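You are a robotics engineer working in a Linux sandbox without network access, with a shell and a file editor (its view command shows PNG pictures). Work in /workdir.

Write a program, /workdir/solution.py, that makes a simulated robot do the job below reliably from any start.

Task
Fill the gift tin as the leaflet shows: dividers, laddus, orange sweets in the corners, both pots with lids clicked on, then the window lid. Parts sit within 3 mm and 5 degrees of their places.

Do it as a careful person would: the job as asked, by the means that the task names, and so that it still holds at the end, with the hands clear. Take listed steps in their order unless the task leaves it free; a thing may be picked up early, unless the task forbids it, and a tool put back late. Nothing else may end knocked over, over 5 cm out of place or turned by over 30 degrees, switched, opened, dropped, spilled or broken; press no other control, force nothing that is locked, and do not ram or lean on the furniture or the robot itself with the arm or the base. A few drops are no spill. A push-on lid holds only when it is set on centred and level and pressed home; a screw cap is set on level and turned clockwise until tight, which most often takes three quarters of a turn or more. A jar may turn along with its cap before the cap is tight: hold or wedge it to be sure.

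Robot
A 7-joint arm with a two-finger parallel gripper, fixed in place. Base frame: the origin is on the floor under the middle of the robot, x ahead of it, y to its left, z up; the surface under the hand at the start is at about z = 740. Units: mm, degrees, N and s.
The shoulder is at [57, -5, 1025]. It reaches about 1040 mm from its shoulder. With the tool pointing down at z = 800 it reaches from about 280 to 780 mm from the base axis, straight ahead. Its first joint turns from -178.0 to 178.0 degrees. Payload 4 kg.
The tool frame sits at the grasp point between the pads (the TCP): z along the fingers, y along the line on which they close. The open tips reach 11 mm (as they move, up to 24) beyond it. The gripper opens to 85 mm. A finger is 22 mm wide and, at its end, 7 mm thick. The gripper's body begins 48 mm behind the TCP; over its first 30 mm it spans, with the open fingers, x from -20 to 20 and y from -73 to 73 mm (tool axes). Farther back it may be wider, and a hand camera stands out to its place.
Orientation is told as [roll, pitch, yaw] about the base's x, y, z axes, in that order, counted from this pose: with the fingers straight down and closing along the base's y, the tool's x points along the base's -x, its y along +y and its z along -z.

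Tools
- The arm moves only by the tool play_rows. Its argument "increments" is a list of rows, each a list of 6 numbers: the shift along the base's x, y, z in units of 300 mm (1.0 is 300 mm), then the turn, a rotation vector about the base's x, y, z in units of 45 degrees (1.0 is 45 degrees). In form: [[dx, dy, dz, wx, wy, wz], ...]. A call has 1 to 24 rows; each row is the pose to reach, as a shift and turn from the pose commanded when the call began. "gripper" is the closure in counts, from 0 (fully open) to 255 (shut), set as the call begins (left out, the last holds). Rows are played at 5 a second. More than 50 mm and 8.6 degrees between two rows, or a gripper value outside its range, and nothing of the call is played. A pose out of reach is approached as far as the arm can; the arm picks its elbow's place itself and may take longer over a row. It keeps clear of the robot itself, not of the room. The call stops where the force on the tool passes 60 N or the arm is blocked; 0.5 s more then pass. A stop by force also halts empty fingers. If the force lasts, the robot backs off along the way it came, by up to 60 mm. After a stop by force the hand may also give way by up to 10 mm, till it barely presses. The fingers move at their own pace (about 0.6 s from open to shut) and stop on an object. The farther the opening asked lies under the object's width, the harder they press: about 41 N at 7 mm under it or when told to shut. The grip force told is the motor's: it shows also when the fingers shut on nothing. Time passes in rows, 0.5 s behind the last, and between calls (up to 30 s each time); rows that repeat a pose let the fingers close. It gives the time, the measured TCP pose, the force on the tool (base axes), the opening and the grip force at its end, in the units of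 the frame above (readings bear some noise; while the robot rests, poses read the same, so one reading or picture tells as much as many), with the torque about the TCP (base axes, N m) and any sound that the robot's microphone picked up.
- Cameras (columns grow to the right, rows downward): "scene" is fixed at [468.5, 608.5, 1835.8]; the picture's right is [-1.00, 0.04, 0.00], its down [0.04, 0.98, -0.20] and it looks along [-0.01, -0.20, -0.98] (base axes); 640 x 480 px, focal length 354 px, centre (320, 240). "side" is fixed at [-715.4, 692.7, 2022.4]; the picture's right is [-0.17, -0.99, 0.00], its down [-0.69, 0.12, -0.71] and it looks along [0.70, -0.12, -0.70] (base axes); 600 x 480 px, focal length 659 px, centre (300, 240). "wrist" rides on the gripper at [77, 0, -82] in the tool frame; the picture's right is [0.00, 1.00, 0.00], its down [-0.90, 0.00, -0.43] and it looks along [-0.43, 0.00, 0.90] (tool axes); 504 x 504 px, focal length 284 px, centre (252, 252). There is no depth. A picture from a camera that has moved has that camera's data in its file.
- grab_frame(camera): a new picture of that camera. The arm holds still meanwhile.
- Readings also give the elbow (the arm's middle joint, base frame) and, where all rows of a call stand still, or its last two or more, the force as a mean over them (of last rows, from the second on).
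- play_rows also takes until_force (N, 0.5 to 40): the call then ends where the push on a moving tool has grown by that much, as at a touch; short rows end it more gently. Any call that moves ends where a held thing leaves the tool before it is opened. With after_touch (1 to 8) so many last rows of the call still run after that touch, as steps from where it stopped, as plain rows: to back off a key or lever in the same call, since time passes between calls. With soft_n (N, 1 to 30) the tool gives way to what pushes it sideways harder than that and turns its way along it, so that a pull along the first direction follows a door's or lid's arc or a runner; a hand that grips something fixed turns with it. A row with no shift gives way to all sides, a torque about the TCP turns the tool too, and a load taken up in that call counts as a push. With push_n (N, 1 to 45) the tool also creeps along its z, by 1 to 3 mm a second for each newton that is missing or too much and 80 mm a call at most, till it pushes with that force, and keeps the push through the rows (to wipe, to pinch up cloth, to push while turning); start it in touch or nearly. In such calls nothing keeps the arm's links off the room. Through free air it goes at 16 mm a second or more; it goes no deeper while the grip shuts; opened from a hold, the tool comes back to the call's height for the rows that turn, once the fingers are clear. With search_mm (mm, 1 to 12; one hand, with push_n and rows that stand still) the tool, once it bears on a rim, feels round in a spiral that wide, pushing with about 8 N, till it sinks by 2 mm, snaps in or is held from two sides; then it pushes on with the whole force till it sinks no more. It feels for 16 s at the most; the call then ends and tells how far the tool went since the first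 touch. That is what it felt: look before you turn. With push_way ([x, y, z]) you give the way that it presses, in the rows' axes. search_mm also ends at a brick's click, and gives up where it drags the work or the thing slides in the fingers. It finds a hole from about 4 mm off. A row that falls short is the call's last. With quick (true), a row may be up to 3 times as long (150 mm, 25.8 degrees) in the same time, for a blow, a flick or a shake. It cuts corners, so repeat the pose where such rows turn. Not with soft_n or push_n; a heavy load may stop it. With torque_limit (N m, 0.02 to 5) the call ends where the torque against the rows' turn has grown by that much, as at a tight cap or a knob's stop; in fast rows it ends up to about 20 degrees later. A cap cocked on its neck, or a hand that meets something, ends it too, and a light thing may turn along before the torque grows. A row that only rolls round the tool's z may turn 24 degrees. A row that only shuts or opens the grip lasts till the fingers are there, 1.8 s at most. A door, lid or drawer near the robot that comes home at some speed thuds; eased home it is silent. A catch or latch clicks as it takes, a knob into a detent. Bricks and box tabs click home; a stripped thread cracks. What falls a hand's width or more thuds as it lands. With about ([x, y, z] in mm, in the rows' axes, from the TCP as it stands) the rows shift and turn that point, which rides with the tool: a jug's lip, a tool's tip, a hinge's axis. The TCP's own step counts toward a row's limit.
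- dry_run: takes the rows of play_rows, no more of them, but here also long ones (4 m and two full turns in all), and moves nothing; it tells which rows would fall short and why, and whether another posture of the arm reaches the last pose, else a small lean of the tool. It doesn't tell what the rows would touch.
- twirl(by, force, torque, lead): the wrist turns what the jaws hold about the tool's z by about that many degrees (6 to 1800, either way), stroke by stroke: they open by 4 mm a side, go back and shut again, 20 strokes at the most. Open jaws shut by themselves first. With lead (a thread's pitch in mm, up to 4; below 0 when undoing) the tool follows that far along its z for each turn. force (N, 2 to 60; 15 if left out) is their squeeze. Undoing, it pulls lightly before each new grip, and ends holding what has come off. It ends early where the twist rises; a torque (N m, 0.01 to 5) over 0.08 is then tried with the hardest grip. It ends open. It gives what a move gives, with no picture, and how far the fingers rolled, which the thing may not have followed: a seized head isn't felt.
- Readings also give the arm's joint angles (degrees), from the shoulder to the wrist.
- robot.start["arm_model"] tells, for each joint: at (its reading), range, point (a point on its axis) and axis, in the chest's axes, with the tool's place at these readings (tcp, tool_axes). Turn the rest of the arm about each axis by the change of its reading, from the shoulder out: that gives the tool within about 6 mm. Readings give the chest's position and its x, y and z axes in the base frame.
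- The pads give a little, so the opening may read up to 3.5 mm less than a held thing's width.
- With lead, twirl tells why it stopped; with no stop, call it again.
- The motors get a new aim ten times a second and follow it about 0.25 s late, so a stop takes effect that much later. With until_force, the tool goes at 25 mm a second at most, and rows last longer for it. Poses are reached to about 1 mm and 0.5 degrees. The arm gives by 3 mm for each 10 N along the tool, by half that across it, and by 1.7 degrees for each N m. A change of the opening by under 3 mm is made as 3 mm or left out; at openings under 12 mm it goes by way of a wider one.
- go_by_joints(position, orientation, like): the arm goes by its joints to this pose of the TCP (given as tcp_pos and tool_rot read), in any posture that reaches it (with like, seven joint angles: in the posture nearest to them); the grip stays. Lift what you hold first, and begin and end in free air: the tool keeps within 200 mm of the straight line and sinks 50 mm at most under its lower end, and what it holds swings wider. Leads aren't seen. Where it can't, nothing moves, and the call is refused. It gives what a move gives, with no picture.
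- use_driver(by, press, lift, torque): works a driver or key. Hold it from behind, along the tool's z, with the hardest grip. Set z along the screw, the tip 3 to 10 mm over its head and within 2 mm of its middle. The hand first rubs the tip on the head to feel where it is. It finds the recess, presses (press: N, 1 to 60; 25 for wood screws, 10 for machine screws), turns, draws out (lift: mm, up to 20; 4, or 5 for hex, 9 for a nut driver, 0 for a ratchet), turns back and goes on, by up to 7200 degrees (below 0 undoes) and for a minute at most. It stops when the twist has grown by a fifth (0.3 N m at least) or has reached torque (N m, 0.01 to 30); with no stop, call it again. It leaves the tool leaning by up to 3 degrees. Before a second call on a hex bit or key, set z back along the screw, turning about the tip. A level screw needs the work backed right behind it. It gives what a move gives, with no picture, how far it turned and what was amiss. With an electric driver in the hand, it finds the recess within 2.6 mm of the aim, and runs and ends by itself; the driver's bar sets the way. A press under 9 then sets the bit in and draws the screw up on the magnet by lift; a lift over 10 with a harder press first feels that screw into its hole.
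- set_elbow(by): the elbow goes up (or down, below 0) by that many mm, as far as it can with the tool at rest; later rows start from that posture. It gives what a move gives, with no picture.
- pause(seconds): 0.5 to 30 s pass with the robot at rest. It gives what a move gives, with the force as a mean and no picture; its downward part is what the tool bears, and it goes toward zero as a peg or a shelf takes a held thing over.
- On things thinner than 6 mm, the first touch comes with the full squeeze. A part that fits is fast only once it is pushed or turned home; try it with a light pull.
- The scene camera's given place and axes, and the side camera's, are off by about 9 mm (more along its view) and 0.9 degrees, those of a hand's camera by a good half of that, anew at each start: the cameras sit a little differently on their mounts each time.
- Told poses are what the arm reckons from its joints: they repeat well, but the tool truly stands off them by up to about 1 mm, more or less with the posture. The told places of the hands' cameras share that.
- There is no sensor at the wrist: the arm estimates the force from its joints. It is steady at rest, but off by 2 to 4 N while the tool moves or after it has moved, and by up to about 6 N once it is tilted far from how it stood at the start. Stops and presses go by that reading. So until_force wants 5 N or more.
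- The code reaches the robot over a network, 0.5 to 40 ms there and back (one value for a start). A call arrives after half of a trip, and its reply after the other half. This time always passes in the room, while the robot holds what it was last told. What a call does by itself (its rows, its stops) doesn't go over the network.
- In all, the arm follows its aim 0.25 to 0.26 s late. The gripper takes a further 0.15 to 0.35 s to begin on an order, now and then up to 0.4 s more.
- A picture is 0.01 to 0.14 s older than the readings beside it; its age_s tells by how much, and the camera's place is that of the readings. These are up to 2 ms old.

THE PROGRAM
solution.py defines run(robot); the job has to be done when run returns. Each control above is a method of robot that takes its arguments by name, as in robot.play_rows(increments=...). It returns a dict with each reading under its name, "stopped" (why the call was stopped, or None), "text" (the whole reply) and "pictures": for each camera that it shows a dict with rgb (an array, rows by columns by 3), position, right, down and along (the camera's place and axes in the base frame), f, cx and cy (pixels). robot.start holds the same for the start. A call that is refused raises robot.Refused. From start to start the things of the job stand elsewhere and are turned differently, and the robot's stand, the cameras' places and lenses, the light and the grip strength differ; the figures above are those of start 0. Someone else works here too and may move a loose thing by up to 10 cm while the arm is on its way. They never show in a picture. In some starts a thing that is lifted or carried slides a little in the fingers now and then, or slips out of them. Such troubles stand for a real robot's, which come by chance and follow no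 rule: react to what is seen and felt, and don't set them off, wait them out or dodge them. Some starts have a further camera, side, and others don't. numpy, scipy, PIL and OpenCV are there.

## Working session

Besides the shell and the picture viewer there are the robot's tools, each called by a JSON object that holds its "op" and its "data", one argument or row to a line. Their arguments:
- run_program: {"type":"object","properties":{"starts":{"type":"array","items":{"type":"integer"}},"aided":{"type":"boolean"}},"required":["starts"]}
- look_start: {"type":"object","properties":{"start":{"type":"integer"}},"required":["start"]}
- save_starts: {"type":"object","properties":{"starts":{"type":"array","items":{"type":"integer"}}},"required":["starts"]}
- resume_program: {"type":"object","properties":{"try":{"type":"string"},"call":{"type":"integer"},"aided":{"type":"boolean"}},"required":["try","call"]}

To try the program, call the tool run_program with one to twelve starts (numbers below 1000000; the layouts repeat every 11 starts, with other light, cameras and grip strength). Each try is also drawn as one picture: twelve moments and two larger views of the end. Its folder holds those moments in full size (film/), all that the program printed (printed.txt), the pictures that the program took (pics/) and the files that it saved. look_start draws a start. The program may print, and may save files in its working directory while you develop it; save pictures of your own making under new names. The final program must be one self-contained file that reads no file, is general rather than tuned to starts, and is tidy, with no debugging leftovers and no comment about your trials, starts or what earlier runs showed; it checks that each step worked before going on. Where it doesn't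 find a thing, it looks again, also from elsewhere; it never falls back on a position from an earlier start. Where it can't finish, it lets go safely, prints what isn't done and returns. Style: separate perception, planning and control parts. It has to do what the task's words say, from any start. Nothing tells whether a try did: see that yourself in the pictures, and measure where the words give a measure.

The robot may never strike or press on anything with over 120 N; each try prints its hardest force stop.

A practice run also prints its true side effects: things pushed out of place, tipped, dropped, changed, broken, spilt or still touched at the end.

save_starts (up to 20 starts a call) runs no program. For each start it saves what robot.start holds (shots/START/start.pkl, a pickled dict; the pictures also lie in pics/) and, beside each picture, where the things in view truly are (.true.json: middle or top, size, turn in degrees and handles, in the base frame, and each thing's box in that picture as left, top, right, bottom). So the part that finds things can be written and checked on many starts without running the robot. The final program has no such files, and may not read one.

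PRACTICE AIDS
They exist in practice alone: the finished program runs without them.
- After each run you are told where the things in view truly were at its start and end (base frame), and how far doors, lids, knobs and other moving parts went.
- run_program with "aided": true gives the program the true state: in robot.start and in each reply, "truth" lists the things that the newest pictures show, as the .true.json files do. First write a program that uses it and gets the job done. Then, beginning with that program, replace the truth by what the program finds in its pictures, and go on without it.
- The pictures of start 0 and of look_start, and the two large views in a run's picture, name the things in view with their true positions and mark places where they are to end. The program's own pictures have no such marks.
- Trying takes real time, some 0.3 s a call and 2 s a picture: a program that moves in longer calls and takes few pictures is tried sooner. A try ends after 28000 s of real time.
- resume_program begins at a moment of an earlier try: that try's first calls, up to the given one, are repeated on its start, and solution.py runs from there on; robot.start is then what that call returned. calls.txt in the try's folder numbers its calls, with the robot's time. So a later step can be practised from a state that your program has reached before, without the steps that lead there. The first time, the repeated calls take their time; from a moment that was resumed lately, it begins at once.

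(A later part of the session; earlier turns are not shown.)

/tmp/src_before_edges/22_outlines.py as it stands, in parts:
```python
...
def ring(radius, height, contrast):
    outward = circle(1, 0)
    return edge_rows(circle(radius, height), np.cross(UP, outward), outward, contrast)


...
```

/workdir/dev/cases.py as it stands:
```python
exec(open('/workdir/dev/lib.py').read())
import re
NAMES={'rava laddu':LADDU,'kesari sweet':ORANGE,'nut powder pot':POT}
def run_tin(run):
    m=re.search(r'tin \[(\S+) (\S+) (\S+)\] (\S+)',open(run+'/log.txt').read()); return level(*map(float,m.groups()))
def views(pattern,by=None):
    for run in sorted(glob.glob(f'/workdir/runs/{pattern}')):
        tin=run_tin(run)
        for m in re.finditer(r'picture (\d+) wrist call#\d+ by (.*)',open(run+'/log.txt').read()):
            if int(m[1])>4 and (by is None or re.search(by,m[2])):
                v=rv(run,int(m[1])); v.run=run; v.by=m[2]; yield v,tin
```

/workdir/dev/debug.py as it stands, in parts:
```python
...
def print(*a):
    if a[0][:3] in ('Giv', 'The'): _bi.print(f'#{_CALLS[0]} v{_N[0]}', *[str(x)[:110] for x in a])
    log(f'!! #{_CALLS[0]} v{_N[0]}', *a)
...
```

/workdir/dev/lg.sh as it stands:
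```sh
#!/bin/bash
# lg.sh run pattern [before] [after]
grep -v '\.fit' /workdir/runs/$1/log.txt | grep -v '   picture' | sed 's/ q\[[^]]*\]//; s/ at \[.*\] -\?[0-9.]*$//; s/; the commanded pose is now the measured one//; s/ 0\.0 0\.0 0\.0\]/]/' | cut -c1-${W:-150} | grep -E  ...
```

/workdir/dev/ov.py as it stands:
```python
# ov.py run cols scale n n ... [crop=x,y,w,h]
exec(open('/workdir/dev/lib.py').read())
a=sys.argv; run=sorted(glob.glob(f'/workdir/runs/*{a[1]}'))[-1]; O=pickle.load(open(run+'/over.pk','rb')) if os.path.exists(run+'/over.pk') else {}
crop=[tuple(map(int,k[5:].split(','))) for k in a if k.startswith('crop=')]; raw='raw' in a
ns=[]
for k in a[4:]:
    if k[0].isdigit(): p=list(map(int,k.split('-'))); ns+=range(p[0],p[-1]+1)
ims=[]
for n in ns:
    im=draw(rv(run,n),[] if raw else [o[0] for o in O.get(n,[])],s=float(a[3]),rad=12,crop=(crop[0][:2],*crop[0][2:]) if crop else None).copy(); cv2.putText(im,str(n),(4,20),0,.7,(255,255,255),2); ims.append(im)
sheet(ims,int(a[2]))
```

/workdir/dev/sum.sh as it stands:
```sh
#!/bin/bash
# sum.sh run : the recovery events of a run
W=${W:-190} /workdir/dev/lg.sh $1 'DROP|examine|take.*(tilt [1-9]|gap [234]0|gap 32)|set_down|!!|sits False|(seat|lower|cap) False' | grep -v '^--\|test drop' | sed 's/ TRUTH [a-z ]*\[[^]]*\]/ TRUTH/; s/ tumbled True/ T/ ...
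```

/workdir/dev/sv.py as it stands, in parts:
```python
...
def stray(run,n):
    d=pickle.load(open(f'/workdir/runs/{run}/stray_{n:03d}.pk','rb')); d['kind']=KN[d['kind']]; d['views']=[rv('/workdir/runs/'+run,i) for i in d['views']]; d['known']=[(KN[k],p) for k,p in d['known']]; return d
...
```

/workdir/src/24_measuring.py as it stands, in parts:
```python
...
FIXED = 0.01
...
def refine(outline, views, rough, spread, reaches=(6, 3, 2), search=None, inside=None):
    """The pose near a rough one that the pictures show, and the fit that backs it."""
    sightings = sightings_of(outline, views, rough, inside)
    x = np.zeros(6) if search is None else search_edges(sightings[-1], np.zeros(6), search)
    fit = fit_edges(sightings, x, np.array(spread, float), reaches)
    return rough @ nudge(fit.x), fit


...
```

```bash
cd /workdir; dev/sum.sh 023_start34 | cut -c1-120 | head -40; echo;  dev/sum.sh 023_start36 | cut -c1-120 | head -50
```

```text
DROP short [648 -264 836]
examine short v25 [653 -267 763] tilt 0 x -1 up -0 U TRUTH d[-0.1 -0.1 -0.4] tilt 0
!! #154 v27 Short: it can't be taken as it stands.
take short cost 24.0 at [653 -267 763] tilt 0 lean 12 roll 30 twist 25 rise 1.7 gap 32
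DROP short [639 -202 813]
examine short v30 [635 -202 759] tilt 0 x -180 up -0 U TRUTH d[0.1 0.0 0.3] tilt 0
!! #250 v42 Pot lid: it doesn't click.
DROP pot lid [635 -127 826]
examine pot lid v46 [635 -126 782] tilt 0 x 0 up 0 U TRUTH d[0.4 0.0 -16.0] tilt 0
!! #306 v50 Pot lid: it doesn't click.
!! #307 v50 Pot lid: stopped in row 4: the held thing left the tool.
set_down [455 -382 740] tilt 0 lean -0 twist 0
DROP pot lid [490 -352 826]
examine pot lid v53 [497 -349 771] tilt 0 x -180 up -0 U TRUTH d[-0.6 -0.3 -15.8] tilt 0
!! #361 v57 Pot lid: it doesn't click.
!! #361 v57 Pot lid: it can't be taken as it stands.
!! #371 v58 Pot lid: the fingers didn't get it.
examine pot lid v60 [634 -126 754] tilt 0 x -84 up -0 U TRUTH d[0.9 -25.3 5.5] tilt 0
!! #385 v62 Pot lid: it can't be taken as it stands.
!! #385 v62 Pot lid: there is no room to take it.
cap False [1.1 -0.2 15.2 0.1 0.0 0.2]
cap False [0.8 0.1 15.1 0.1 -0.1 0.1]
cap False [0.6 0.0 15.2 0.1 -0.1 0.1]
!! #412 v66 Pot lid: it won't go into its place.
examine pot lid v68 [486 -360 771] tilt 0 x -180 up -0 U TRUTH d[-0.3 -0.7 -15.8] tilt 0
set_down [417 -456 740] tilt 0 lean 0 twist -0
examine pot lid v73 [417 -457 771] tilt 0 x -12 up -0 U TRUTH d[0.1 -0.6 -15.8] tilt 0
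cap False [0.3 1.0 15.8 0.3 0.0 0.1]
cap False [0.7 0.8 16.3 0.3 0.0 0.2]
cap False [0.6 1.1 15.6 -0.2 0.1 0.2]
!! #480 v79 Pot lid: it won't go into its place.
examine pot lid v81 [405 -434 771] tilt 0 x -180 up -0 U TRUTH d[-0.4 -0.5 -15.9] tilt 0
cap False [0.1 -0.5 14.7 0.0 -0.1 0.0]
cap False [0.5 0.2 14.5 0.0 -0.1 0.0]
cap False [0.7 -0.1 14.6 0.0 -0.1 0.1]
!! #531 v88 Pot lid: it won't go into its place.
examine pot lid v90 [406 -434 772] tilt 0 x 0 up 0 U TRUTH d[-0.5 0.0 -16.0] tilt 0
cap False [1.3 1.2 14.3 0.2 -0.5 0.0]
cap False [1.4 1.1 14.2 0.1 -0.1 0.1]
cap False [0.9 0.7 14.1 0.1 -0.4 0.0]

DROP short [633 -114 835]
examine short v18 [637 -113 779] tilt 0 x -0 up -0 U TRUTH d[0.3 0.5 1.3] tilt 2
DROP short [630 -100 812]
examine short v24 [634 -99.9 767] tilt 5 x 180 up -164 T TRUTH d[0.4 -0.1 -0.1] tilt 6
take short cost 0.5 at [634 -99.9 767] tilt 5 lean 5 roll 1 twist 10 rise 0.0 gap 20
DROP short [630 -151 827]
examine short v34 [634 -151 759] tilt 0 x 180 up 0 U TRUTH d[0.7 0.3 1.0] tilt 0
DROP pot lid [578 -342 826]
examine pot lid v47 [533 -347 745] tilt 0 x -0 up -0 U TRUTH d[101 196 14.4] tilt 0
cap False [0.0 -0.3 7.2 0.1 -0.1 -0.2]
cap False [0.4 0.4 7.6 -0.2 0.1 -0.1]
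cap False [0.5 0.1 7.4 -0.2 0.1 -0.2]
!! #295 v53 Pot lid: it won't go into its place.
examine pot lid v55 [533 -347 746] tilt 0 x -67 up -0 U TRUTH d[101 196 14.0] tilt 0
cap False [0.1 0.4 7.5 -0.1 0.0 -0.1]
cap False [0.2 0.2 7.2 -0.1 0.0 -0.1]
cap False [-0.1 0.3 7.1 -0.1 0.0 -0.1]
!! #344 v62 Pot lid: it won't go into its place.
examine pot lid v64 [533 -347 745] tilt 0 x 113 up 0 U TRUTH d[101 196 14.3] tilt 0
set_down [398 -433 739] tilt 0 lean 0 twist -0
examine pot lid v69 [398 -433 745] tilt 0 x -79 up -0 U TRUTH d[236 282 14.2] tilt 0
DROP pot lid [421 -418 826]
examine pot lid v74 [419 -417 746] tilt 0 x -67 up -0 U TRUTH d[215 266 14.0] tilt 0
cap False [0.4 0.6 6.9 -0.1 0.1 -0.1]
cap False [0.6 -0.2 7.1 0.1 -0.1 -0.1]
cap False [0.4 0.0 7.1 0.1 -0.1 -0.1]
!! #435 v80 Pot lid: it won't go into its place.
examine pot lid v82 [420 -417 745] tilt 0 x 113 up 0 U TRUTH d[215 266 14.1] tilt 0
!! #459 v86 Pot lid: it isn't where it was seen.
examine pot lid v88 [420 -417 746] tilt 0 x -67 up -0 U TRUTH d[214 266 13.8] tilt 0
set_down [365 -528 739] tilt 0 lean -0 twist 0
DROP pot lid [365 -529 785]
examine pot lid v93 [373 -525 746] tilt 0 x -67 up -0 U TRUTH d[261 374 13.8] tilt 0
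cap False [0.6 -0.1 7.5 -0.1 -0.1 0.2]
cap False [0.4 0.2 6.8 -0.1 -0.1 0.2]
cap False [0.3 -0.2 7.0 0.1 0.1 -0.1]
!! #521 v99 Pot lid: it won't go into its place.
examine pot lid v101 [373 -525 745] tilt 0 x -67 up -0 U TRUTH d[261 374 14.2] tilt 0
DROP pot lid [474 -440 827]
examine pot lid v107 [474 -440 746] tilt 0 x -67 up -0 U TRUTH d[160 289 14.0] tilt 0
!! #570 v110 Pot lid: the fingers didn't get it.
examine pot lid v112 [541 -415 745] tilt 0 x -67 up -0 U TRUTH d[93.7 264 14.5] tilt 0
set_down [398 -433 739] tilt 0 lean 0 twist -0
examine pot lid v116 [398 -433 745] tilt 0 x -79 up -0 U TRUTH d[236 282 14.4] tilt 0
cap False [0.2 -0.2 7.3 0.0 0.0 -0.1]
cap False [0.0 0.1 7.3 0.0 0.0 -0.1]
cap False [0.1 -0.1 7.2 0.0 0.0 -0.1]
!! #632 v122 Pot lid: it won't go into its place.
examine pot lid v124 [398 -433 745] tilt 0 x 113 up 0 U TRUTH d[236 282 14.1] tilt 0
!! #656 v128 Pot lid: it isn't where it was seen.
```

```bash
cd /workdir; W=140 dev/lg.sh 023_start34 '!! #250' 26 3; python dev/ov.py 023_start34 3 1 41-43 47-49
```

```text
   fit rim v42 x[0.0 -0.2 0.0] 133/138 c0.00
   fit pot v42 x[0.0 0.0 0.0] 0/0 c0.00
   #228 n=1 z=831.2 e[0.1 -0.2 0.1 0.1 0.0 -0.3] F[1 1 0] gap 41.5/33 g34 
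   #229 n=22 until=6.0 z=803.2 e[1.3 -0.2 4.1 0.1 -0.3 -0.2] F[1 2 5] gap 41.5/33 g34 
   #230 n=6 push_=10 z=803.0 e[0.7 -0.1 -0.2 0.0 -0.1 0.2] F[-1 1 10] gap 41.5/33 g33 
   #231 n=3 push_=10 z=803.0 e[1.2 -0.1 -0.1 -0.1 -0.2 0.1] F[0 2 9] gap 41.5/33 g33 
  cap True [2.0 -0.3 -0.1 -0.1 -0.3 0.1]
   #232 n=3 z=803.3 e[0.6 0.0 0.2 -0.1 -0.1 0.1] F[0 1 0] gap 48.4/48 g0  heard: snap
   #233 n=4 z=813.3 e[-2.3 0.7 -6.1 0.1 0.3 0.1] F[1 2 1] gap 48.4/48 g0 
   #234 n=1 z=819.6 e[0.9 0.2 0.2 0.1 0.3 0.1] F[1 0 1] gap 48.4/48 g0 
   #235 n=3 z=819.6 e[0.6 0.0 0.1 0.0 0.2 0.0] F[1 0 1] gap 14.5/14 g0 
   #236 n=9 until=6.0 z=814.4 e[0.8 -0.5 8.0 0.1 0.2 0.0] F[1 2 2] gap 14.5/14 g0 stopped in row 8: touch
   #237 n=6 push_=15 z=813.9 e[1.4 -0.5 -0.5 0.0 -0.3 0.0] F[-3 3 15] gap 14.5/14 g1 
   #238 n=3 push_=15 z=813.9 e[1.1 -0.4 -0.4 0.0 -0.3 0.0] F[-2 2 14] gap 14.5/14 g0 
   #239 n=6 push_=22 z=813.7 e[1.5 -0.5 -0.4 0.0 -0.4 0.0] F[-4 3 22] gap 14.5/14 g1 
   #240 n=3 push_=22 z=813.6 e[0.8 -0.5 -0.4 -0.1 -0.5 0.0] F[-2 2 22] gap 14.5/14 g1 
   #241 n=6 push_=30 z=813.5 e[1.0 -0.4 -0.4 -0.1 -0.6 -0.1] F[-4 2 30] gap 14.8/14 g2 
   #242 n=3 push_=30 z=813.6 e[1.1 -0.5 -0.2 -0.1 -0.4 0.0] F[-5 2 31] gap 14.8/14 g1 
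   #243 n=6 push_=38 z=812.9 e[1.3 -0.8 -0.8 -0.1 -0.7 -0.1] F[-7 4 39] gap 15.1/14 g6 
   #244 n=3 push_=38 z=813.0 e[1.3 -1.1 -0.5 0.0 -0.6 -0.1] F[-6 4 38] gap 13.3/14 g2 
   #245 n=6 push_=45 z=812.9 e[1.0 -1.0 -0.4 -0.1 -0.5 -0.1] F[-8 4 45] gap 13.6/14 g3 
   #246 n=3 push_=45 z=812.9 e[0.9 -1.0 -0.3 -0.1 -0.4 -0.1] F[-8 4 45] gap 13.6/14 g3 
   #247 n=5 z=813.8 e[-1.1 0.1 -19.7 0.1 0.6 0.1] F[3 1 14] gap 12.5/14 g0 
   #248 n=3 z=815.0 e[-4.0 2.0 -9.4 0.1 1.1 0.1] F[2 1 4] gap 12.5/14 g0 
   #249 n=2 z=819.1 e[-1.2 0.1 -2.1 0.2 0.8 0.1] F[1 1 0] gap 12.5/14 g0 stopped in row 2: the held thing left the tool
   #250 n=1 z=820.4 e[-1.4 0.1 -0.5 0.2 0.8 0.1] F[1 2 0] gap 12.5/14 g0 
!! #250 v42 Pot lid: it doesn't click.
===== pot lid 0 t=454
   #251 n=2 z=829.4 e[0.4 0.2 0.5 0.1 0.6 0.1] F[1 1 1] gap 12.5/14 g0 
   #252 n=5 z=860.1 e[0.2 -0.3 0.1 -0.1 0.5 -0.1] F[1 2 -1] gap 85.3/85 g0 
```

View /tmp/m1.png

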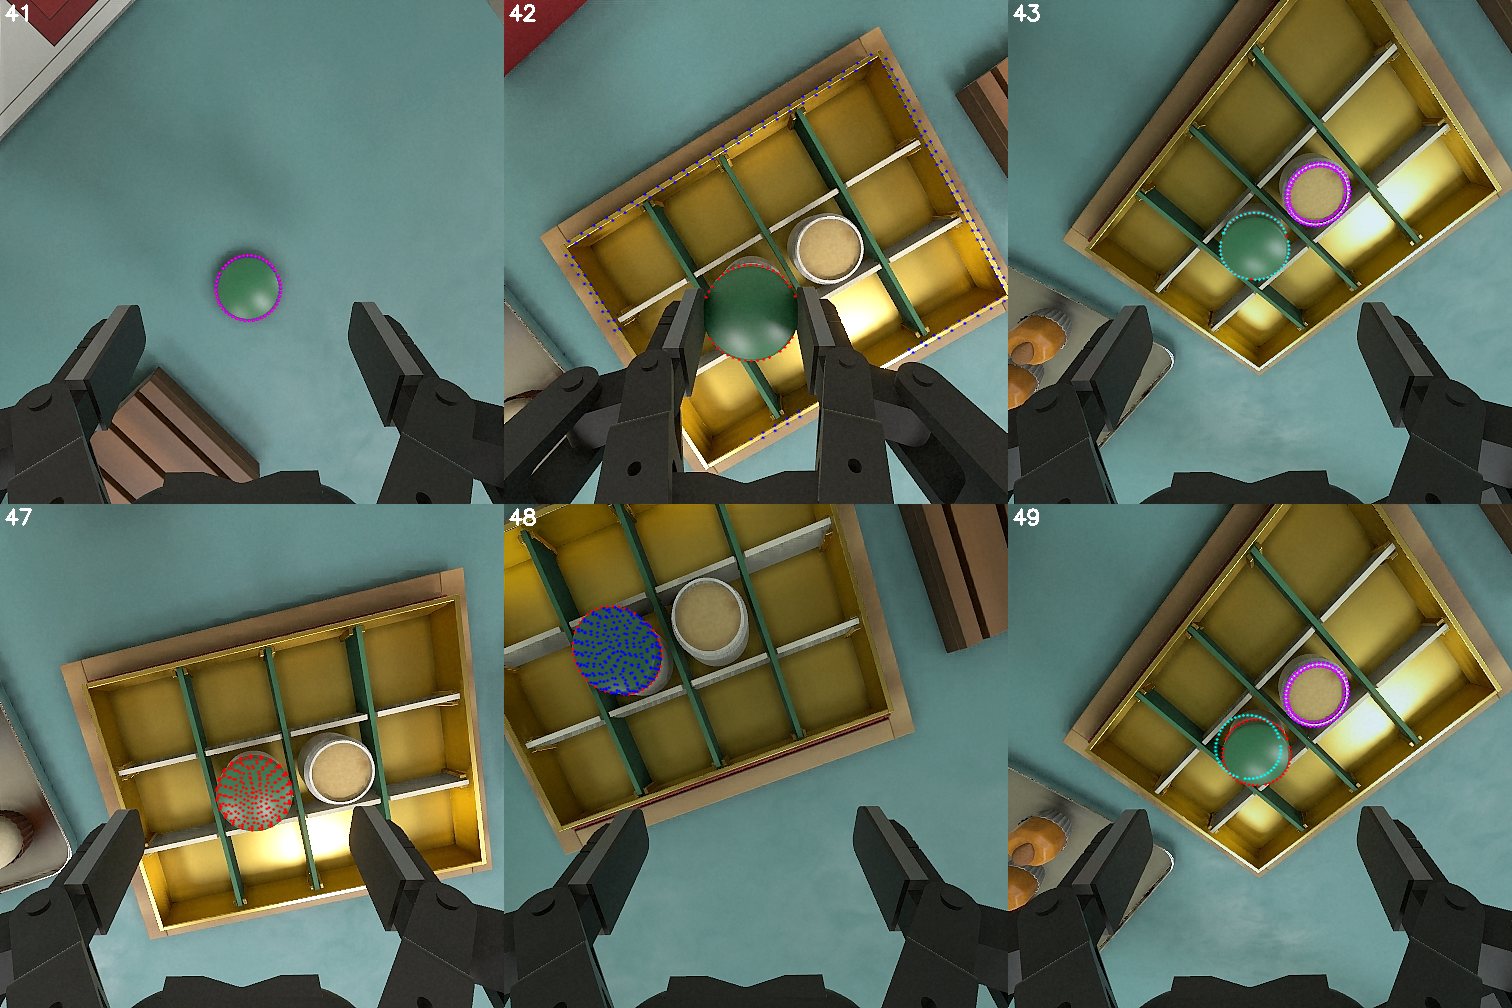

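```bash
cd /workdir; W=150 dev/lg.sh 023_start33 'DROP short divider \[670' 0 400 | grep -v '^   #' | head -34; python dev/ov.py 023_start33 3 1 20-22 27 30-31; cp /tmp/m1.png /tmp/m2.png;  python dev/ov.py 023_start36 4 2 47-50 crop=252,230,220,220 raw
```

```text
  DROP short divider [670 262 835]
!! #112 v19 Short divider: test drop.
  forget short divider [673.3 264.6 740.8]
===== short divider 1 t=236
  search short divider [673 265 741]
   fit rack v20 x[-1.2 0.9 0.0 0.0 0.0 0.8] 72/80 c0.00
   fit short divider v20 x[0.8 0.0 0.3 0.0 0.2 0.0] 13/23 c0.60
   fit short divider v20 x[0.0 0.0 0.0] 0/0 c0.00
   fit short divider v20 x[0.3 0.0 3.2 0.0 -0.3 0.0] 4/63 c0.00
   fit short divider v21 x[0.2 -0.5 0.0 0.0 0.0 -0.1] 54/88 c0.95
  take short divider cost 0.3 at [673.2 259.4 762.8] tilt 0 lean 0 roll 0 twist 10 rise 0.0 gap 16 spin 180 stretch 665 in hand [5.0 0.0 23.2]
   TRUTH held short divider [485.0, 484.0, 790.0] d[1.2 -2.0 -0.3] yaw 45.0 tilt 0
   fit short divider v22 x[0.8 -1.3 0.1] 33/73 c0.69
   fit rim v22 x[0.5 0.1 0.0] 76/78 c0.00
  seat False [-0.1 0.3 13.7 0.0 0.3 -0.1]
   TRUTH held short divider [484.0, 485.0, 790.0] d[-0.3 -1.2 -0.9] yaw 44.0 tilt 2
   fit short divider v23 x[-0.8 0.0 0.0 0.0 0.0 -0.2] 32/73 c0.72
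   fit rim v23 x[0.5 0.8 0.0 0.0 0.0 0.4] 74/76 c0.00
  seat False [0.6 0.5 13.7 0.1 0.1 0.0]
   TRUTH held short divider [482.0, 485.0, 790.0] d[-0.5 -1.1 0.0] yaw 45.0 tilt 2
   fit short divider v24 x[0.1 0.0 0.0 0.0 0.0 -0.1] 32/73 c0.72
   fit rim v24 x[0.2 0.3 0.0] 75/76 c0.00
  seat False [0.7 0.3 13.4 -0.4 0.1 -0.1]
!! #184 v24 Short divider: it won't go into its place.
  seat True [0.4 -0.2 0.1 0.0 0.0 -0.1]
  forget short divider [673.6 259.2 740.8]
===== short divider 1 t=511
  search short divider [674 259 741]
   fit rack v25 x[-1.9 -0.4 0.0 0.0 0.0 0.7] 72/80 c0.00
   fit short divider v25 x[0.7 0.0 0.1 0.0 -0.2 0.0] 10/19 c0.43
   fit short divider v25 x[0.0 0.0 0.0] 0/0 c0.00
   fit short divider v25 x[0.0 0.0 0.0] 0/57 c0.00
   fit short divider v28 x[0.9 1.0 3.2 0.0 0.0 0.3] 160/257 c1.00
  examine short divider v26 [674.1 262.8 769.8] tilt 0 x 33 up 0 tumbled False TRUTH short divider [674.0, 262.0, 769.0] d[-0.1 -0.8 -0.8] yaw 33.0 ti
```

View /tmp/m2.png

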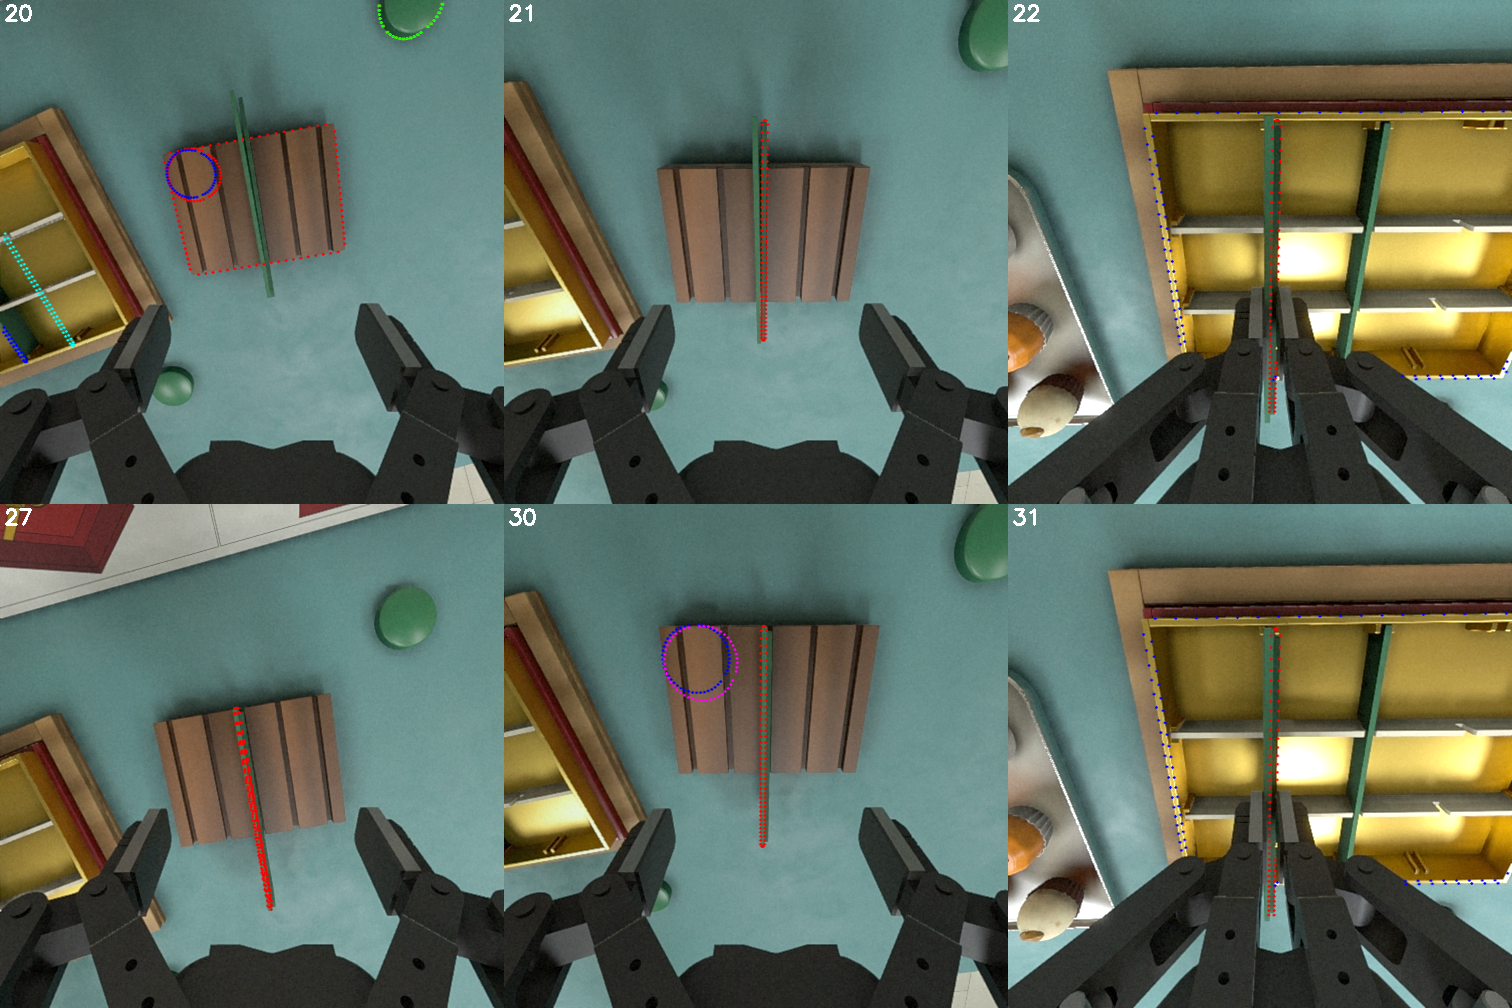

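View /tmp/m1.png

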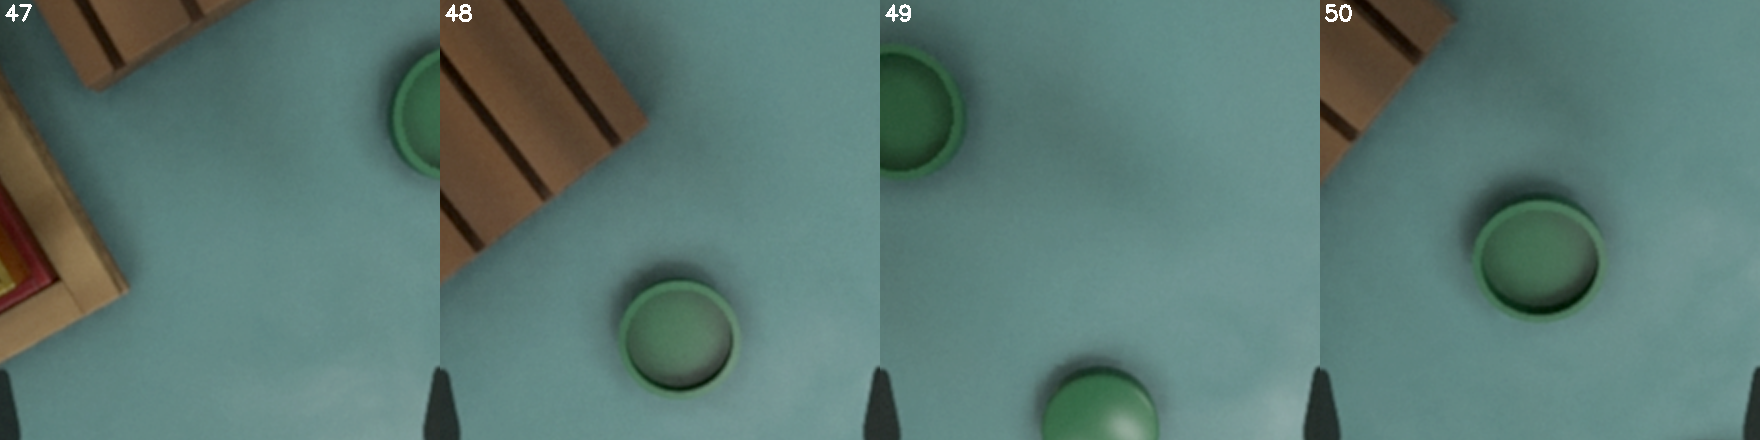

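```bash
cd /workdir; W=130 dev/lg.sh 023_start33 'take short divider cost 0.3 at \[673' 0 4 | tail -3;  dev/sum.sh 023_start33 | cut -c1-110 | tail -n +45 | grep -v none; W=130 dev/lg.sh 023_start33 '!! #764' 4 0; python dev/ov.py 023_start33 3 1 80-82
```

```text
   #226 n=16 until=7 z=792.7 e[0.1 0.0 -0.3 0.1 -0.1 0.2] F[0 -1 0] gap 16.1/16 g0 
   #227 n=3 z=792.7 e[0.1 -0.1 -0.2 0.0 -0.1 0.1] F[0 -1 0] gap 5.9/0 g33 
   #228 n=4 z=835.9 e[0.0 -0.1 0.1 0.0 0.0 0.1] F[0 0 -1] gap 5.9/0 g32 
take short cost 6.2 at [508 466 772] tilt 92 lean 1 roll -0 twist -4 rise 1.1 gap 32
!! #800 v98 Short: the fingers didn't get it.
examine short v100 [512 462 773] tilt 97 x 38 up 128 T TRUTH d[0.6 -0.3 -0.6] tilt 94
take short cost 7.5 at [512 462 773] tilt 97 lean 13 roll -0 twist -8 rise 1.3 gap 32
!! #828 v105 Short: the fingers didn't get it.
examine short v107 [508 468 772] tilt 96 x 37 up 127 T TRUTH d[0.6 -0.8 -0.2] tilt 90
take short cost 5.1 at [508 468 772] tilt 96 lean 2 roll -0 twist -10 rise 0.0 gap 32
set_down [433 452 775] tilt 90 lean 0 twist 42
examine short v113 [426 454 774] tilt 86 x 90 up 180 T TRUTH d[0.3 0.0 -0.7] tilt 90
examine short v117 [521 448 771] tilt 96 x 39 up -51 T TRUTH d[0.3 -0.7 -0.4] tilt 90
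take short cost 8.9 at [521 448 771] tilt 96 lean 12 roll 0 twist -5 rise 0.0 gap 32
set_down [551 365 775] tilt 90 lean 12 twist -38
DROP short [506 355 823]
examine short v121 [550 355 775] tilt 86 x -1 up -91 T TRUTH d[0.8 -0.3 -1.5] tilt 90
take short cost 23.3 at [550 355 775] tilt 86 lean 2 roll 56 twist -31 rise 0.0 gap 32
seat False [0.1 -1.1 11.9 0.0 -0.1 0.0]
seat False [-0.3 -0.8 11.6 -0.2 0.5 -0.1]
seat False [-0.5 -0.1 11.7 -0.1 0.0 0.0]
!! #975 v126 Short: it won't go into its place.
examine short v128 [549 355 774] tilt 83 x 10 up -80 T TRUTH d[0.0 0.0 -0.9] tilt 90
take short cost 21.5 at [549 355 774] tilt 83 lean 2 roll 63 twist -21 rise 0.0 gap 28
DROP short [588 369 849]
examine short v133 [540 389 773] tilt 95 x 18 up 108 T TRUTH d[-0.5 -1.0 -0.1] tilt 91
take short cost 2.7 at [540 389 773] tilt 95 lean -2 roll -0 twist -22 rise 0.0 gap 32
set_down [553 365 775] tilt 90 lean -0 twist 145
examine short v136 [554 355 774] tilt 85 x 180 up -90 T TRUTH d[0.6 -0.3 -0.9] tilt 90
take short cost 21.8 at [554 355 774] tilt 85 lean -1 roll 65 twist -33 rise 0.0 gap 28
!! #1067 v140 Short: no short divider shows in its place.
!! #1067 v140 Giving up: a short keeps going wrong. Not done: short divider, pot, pot lid, laddu, orange, wind
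  rescue short divider 0
  take short divider cost 4.4 at [508.5 466.9 772.2] tilt 91 lean 2 roll -0 twist -4 rise 2.2 gap 32 spin 0.0 stretch 643 in hand 
   #763 n=7 z=837.3 e[-0.1 -0.5 -0.3 -0.4 0.1 -0.1] F[0 -2 -1] gap 32.5/32 g0 
   #764 n=15 until=7 z=797.4 e[0.5 -0.5 4.8 -0.2 0.0 -0.2] F[0 -2 0] gap 32.5/32 g0 stopped in row 15: touch
!! #764 v88 Short divider: the fingers met something on the way down.
```

View /tmp/m1.png

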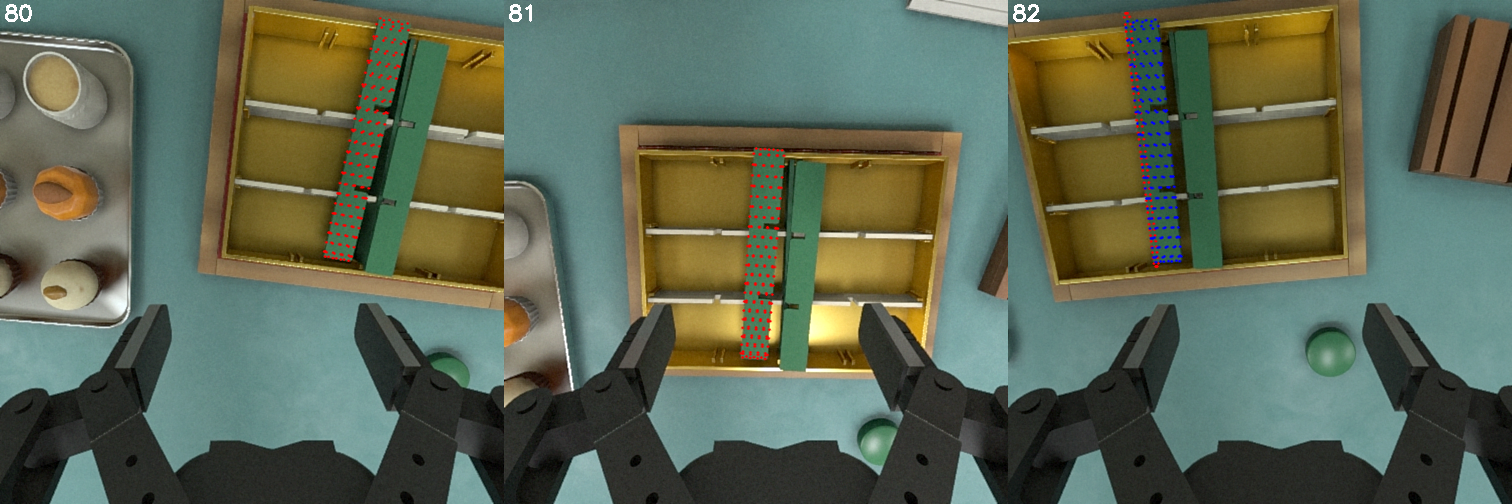

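```bash
cd /workdir; W=170 dev/lg.sh 023_start33 'take short divider cost (23.3|21.8)' 0 75 | grep -v '^   #' | grep -v '^--' | grep -v 'fit ra\|0/0\|forget\|search' | cut -c1-150 | head -36; python dev/ov.py 023_start33 3 1 124 139 140
```

```text
  take short divider cost 23.3 at [550.2 355.3 775.5] tilt 86 lean 2 roll 56 twist -31 rise 0.0 gap 32 spin 180 stretch 538 in hand [-45.0 5.0 24.5]
   TRUTH held short divider [483.0, 486.0, 787.0] d[0.8 0.4 -3.0] yaw 45.0 tilt 4
   fit short divider v124 x[0.0 0.1 0.2 0.0 0.0 0.5] 19/24 c1.00
   fit rim v124 x[-0.8 -1.9 0.0 0.0 0.0 -0.1] 60/63 c0.00
  seat False [0.1 -1.1 11.9 0.0 -0.1 0.0]
   TRUTH held short divider [485.0, 487.0, 792.0] d[0.7 0.0 2.1] yaw 45.0 tilt 10
   fit short divider v125 x[0.0 -0.1 -0.1 0.0 0.0 -0.1] 16/20 c0.89
   fit rim v125 x[-0.7 -0.3 0.0 0.0 0.0 -0.1] 59/63 c0.00
  seat False [-0.3 -0.8 11.6 -0.2 0.5 -0.1]
   TRUTH held short divider [486.0, 486.0, 793.0] d[1.0 0.1 2.7] yaw 44.0 tilt 11
   fit short divider v126 x[0.0 0.0 0.1 0.0 0.0 0.1] 16/20 c0.90
   fit rim v126 x[-0.1 0.2 0.0 0.0 0.0 0.1] 62/66 c0.00
  take short divider cost 21.8 at [554.4 355.3 774.9] tilt 85 lean -1 roll 65 twist -33 rise 0.0 gap 28 spin 0 stretch 547 in hand [-40.0 3.4 23.8]
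   TRUTH held short divider [485.0, 486.0, 789.0] d[0.2 0.0 -1.9] yaw -135.0 tilt 1
   fit short divider v139 x[0.0 -0.2 0.1 0.0 0.0 0.1] 19/23 c0.94
   fit rim v139 x[0.0 -0.2 0.0 0.0 0.0 0.2] 62/65 c0.00
  seat True [-0.2 -0.6 8.0 0.1 0.0 0.0]
   fit rim v140 x[-0.3 -0.1 0.0 0.0 0.0 -0.1] 151/169 c0.00
   TRUTH placed short divider [485.0, 484.0, 774.0] d[0.0 -1.8 13.6] yaw -135.0 tilt 9
   fit short divider v140 x[0.5 0.0 1.5 0.0 0.8 0.0] 12/78 c0.95
!! #1067 v140 Short divider: no short divider shows in its place.
!! #1067 v140 Giving up: a short divider keeps going wrong. Not done: short divider, pot, pot lid, laddu, orange sweet, window lid
```

View /tmp/m1.png

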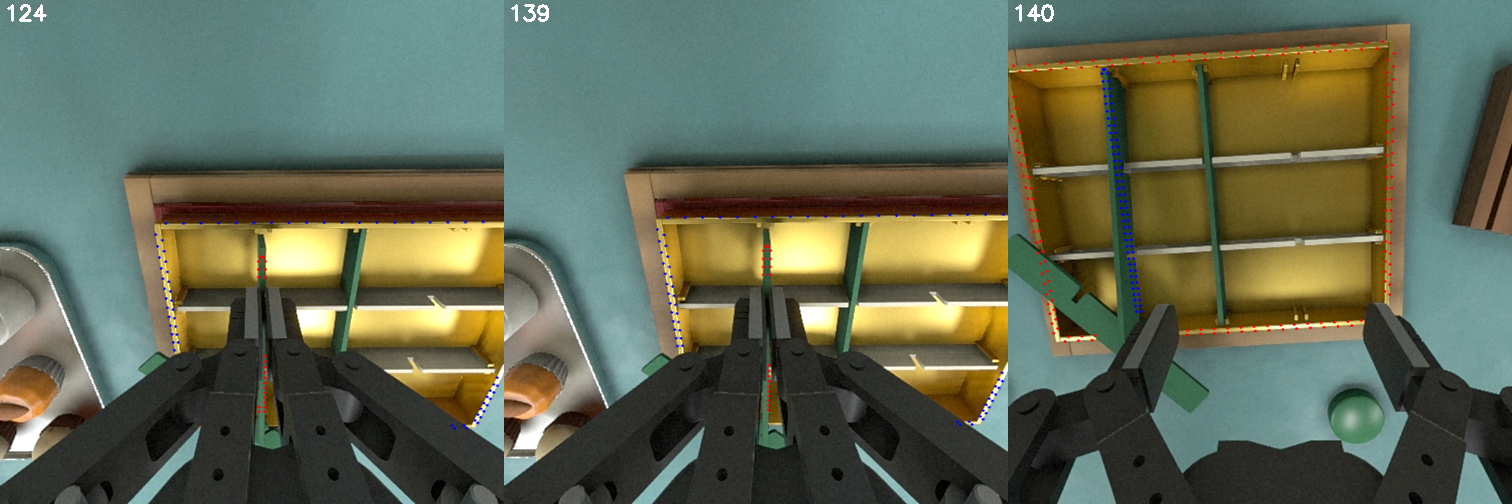

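```bash
cd /workdir; cat > /tmp/a.py <<'E'
exec(open('/workdir/dev/sv.py').read())
def resp(v,pose,r,z):
    e=ring(r,z,(-0.3,-1.0,-0.4)); _,fit=refine(lambda eye:e,[v],pose,(FIXED,)*6,(2,)); return fit.share
for run,ns in (('023_start36',(47,55,64,74,93,112)),('023_start34',(46,53,68,73))):
    for n in ns:
        d=stray(run,n); p=d['result'][0]
        print(run,n,[[round(resp(v,p,r,8.6),2) for v in d['views']] for r in (17.5,18.3)])
E
python /tmp/a.py
```

```text
023_start36 47 [[0.44, 0.52, 0.35], [1.0, 1.0, 1.0]]
023_start36 55 [[0.48, 0.5, 0.42], [1.0, 1.0, 1.0]]
023_start36 64 [[0.33, 0.44, 0.42], [1.0, 1.0, 1.0]]
023_start36 74 [[0.56, 0.44, 0.35], [1.0, 1.0, 1.0]]
023_start36 93 [[0.48, 0.48, 0.46], [1.0, 1.0, 0.98]]
023_start36 112 [[0.5, 0.4, 0.38], [1.0, 1.0, 1.0]]
023_start34 46 [[0.02, 0.04, 0.02], [0.06, 0.06, 0.1]]
023_start34 53 [[0.0, 0.02, 0.0], [0.0, 0.04, 0.19]]
023_start34 68 [[0.0, 0.0, 0.0], [0.02, 0.08, 0.21]]
023_start34 73 [[0.0, 0.0, 0.0], [0.0, 0.08, 0.29]]
```

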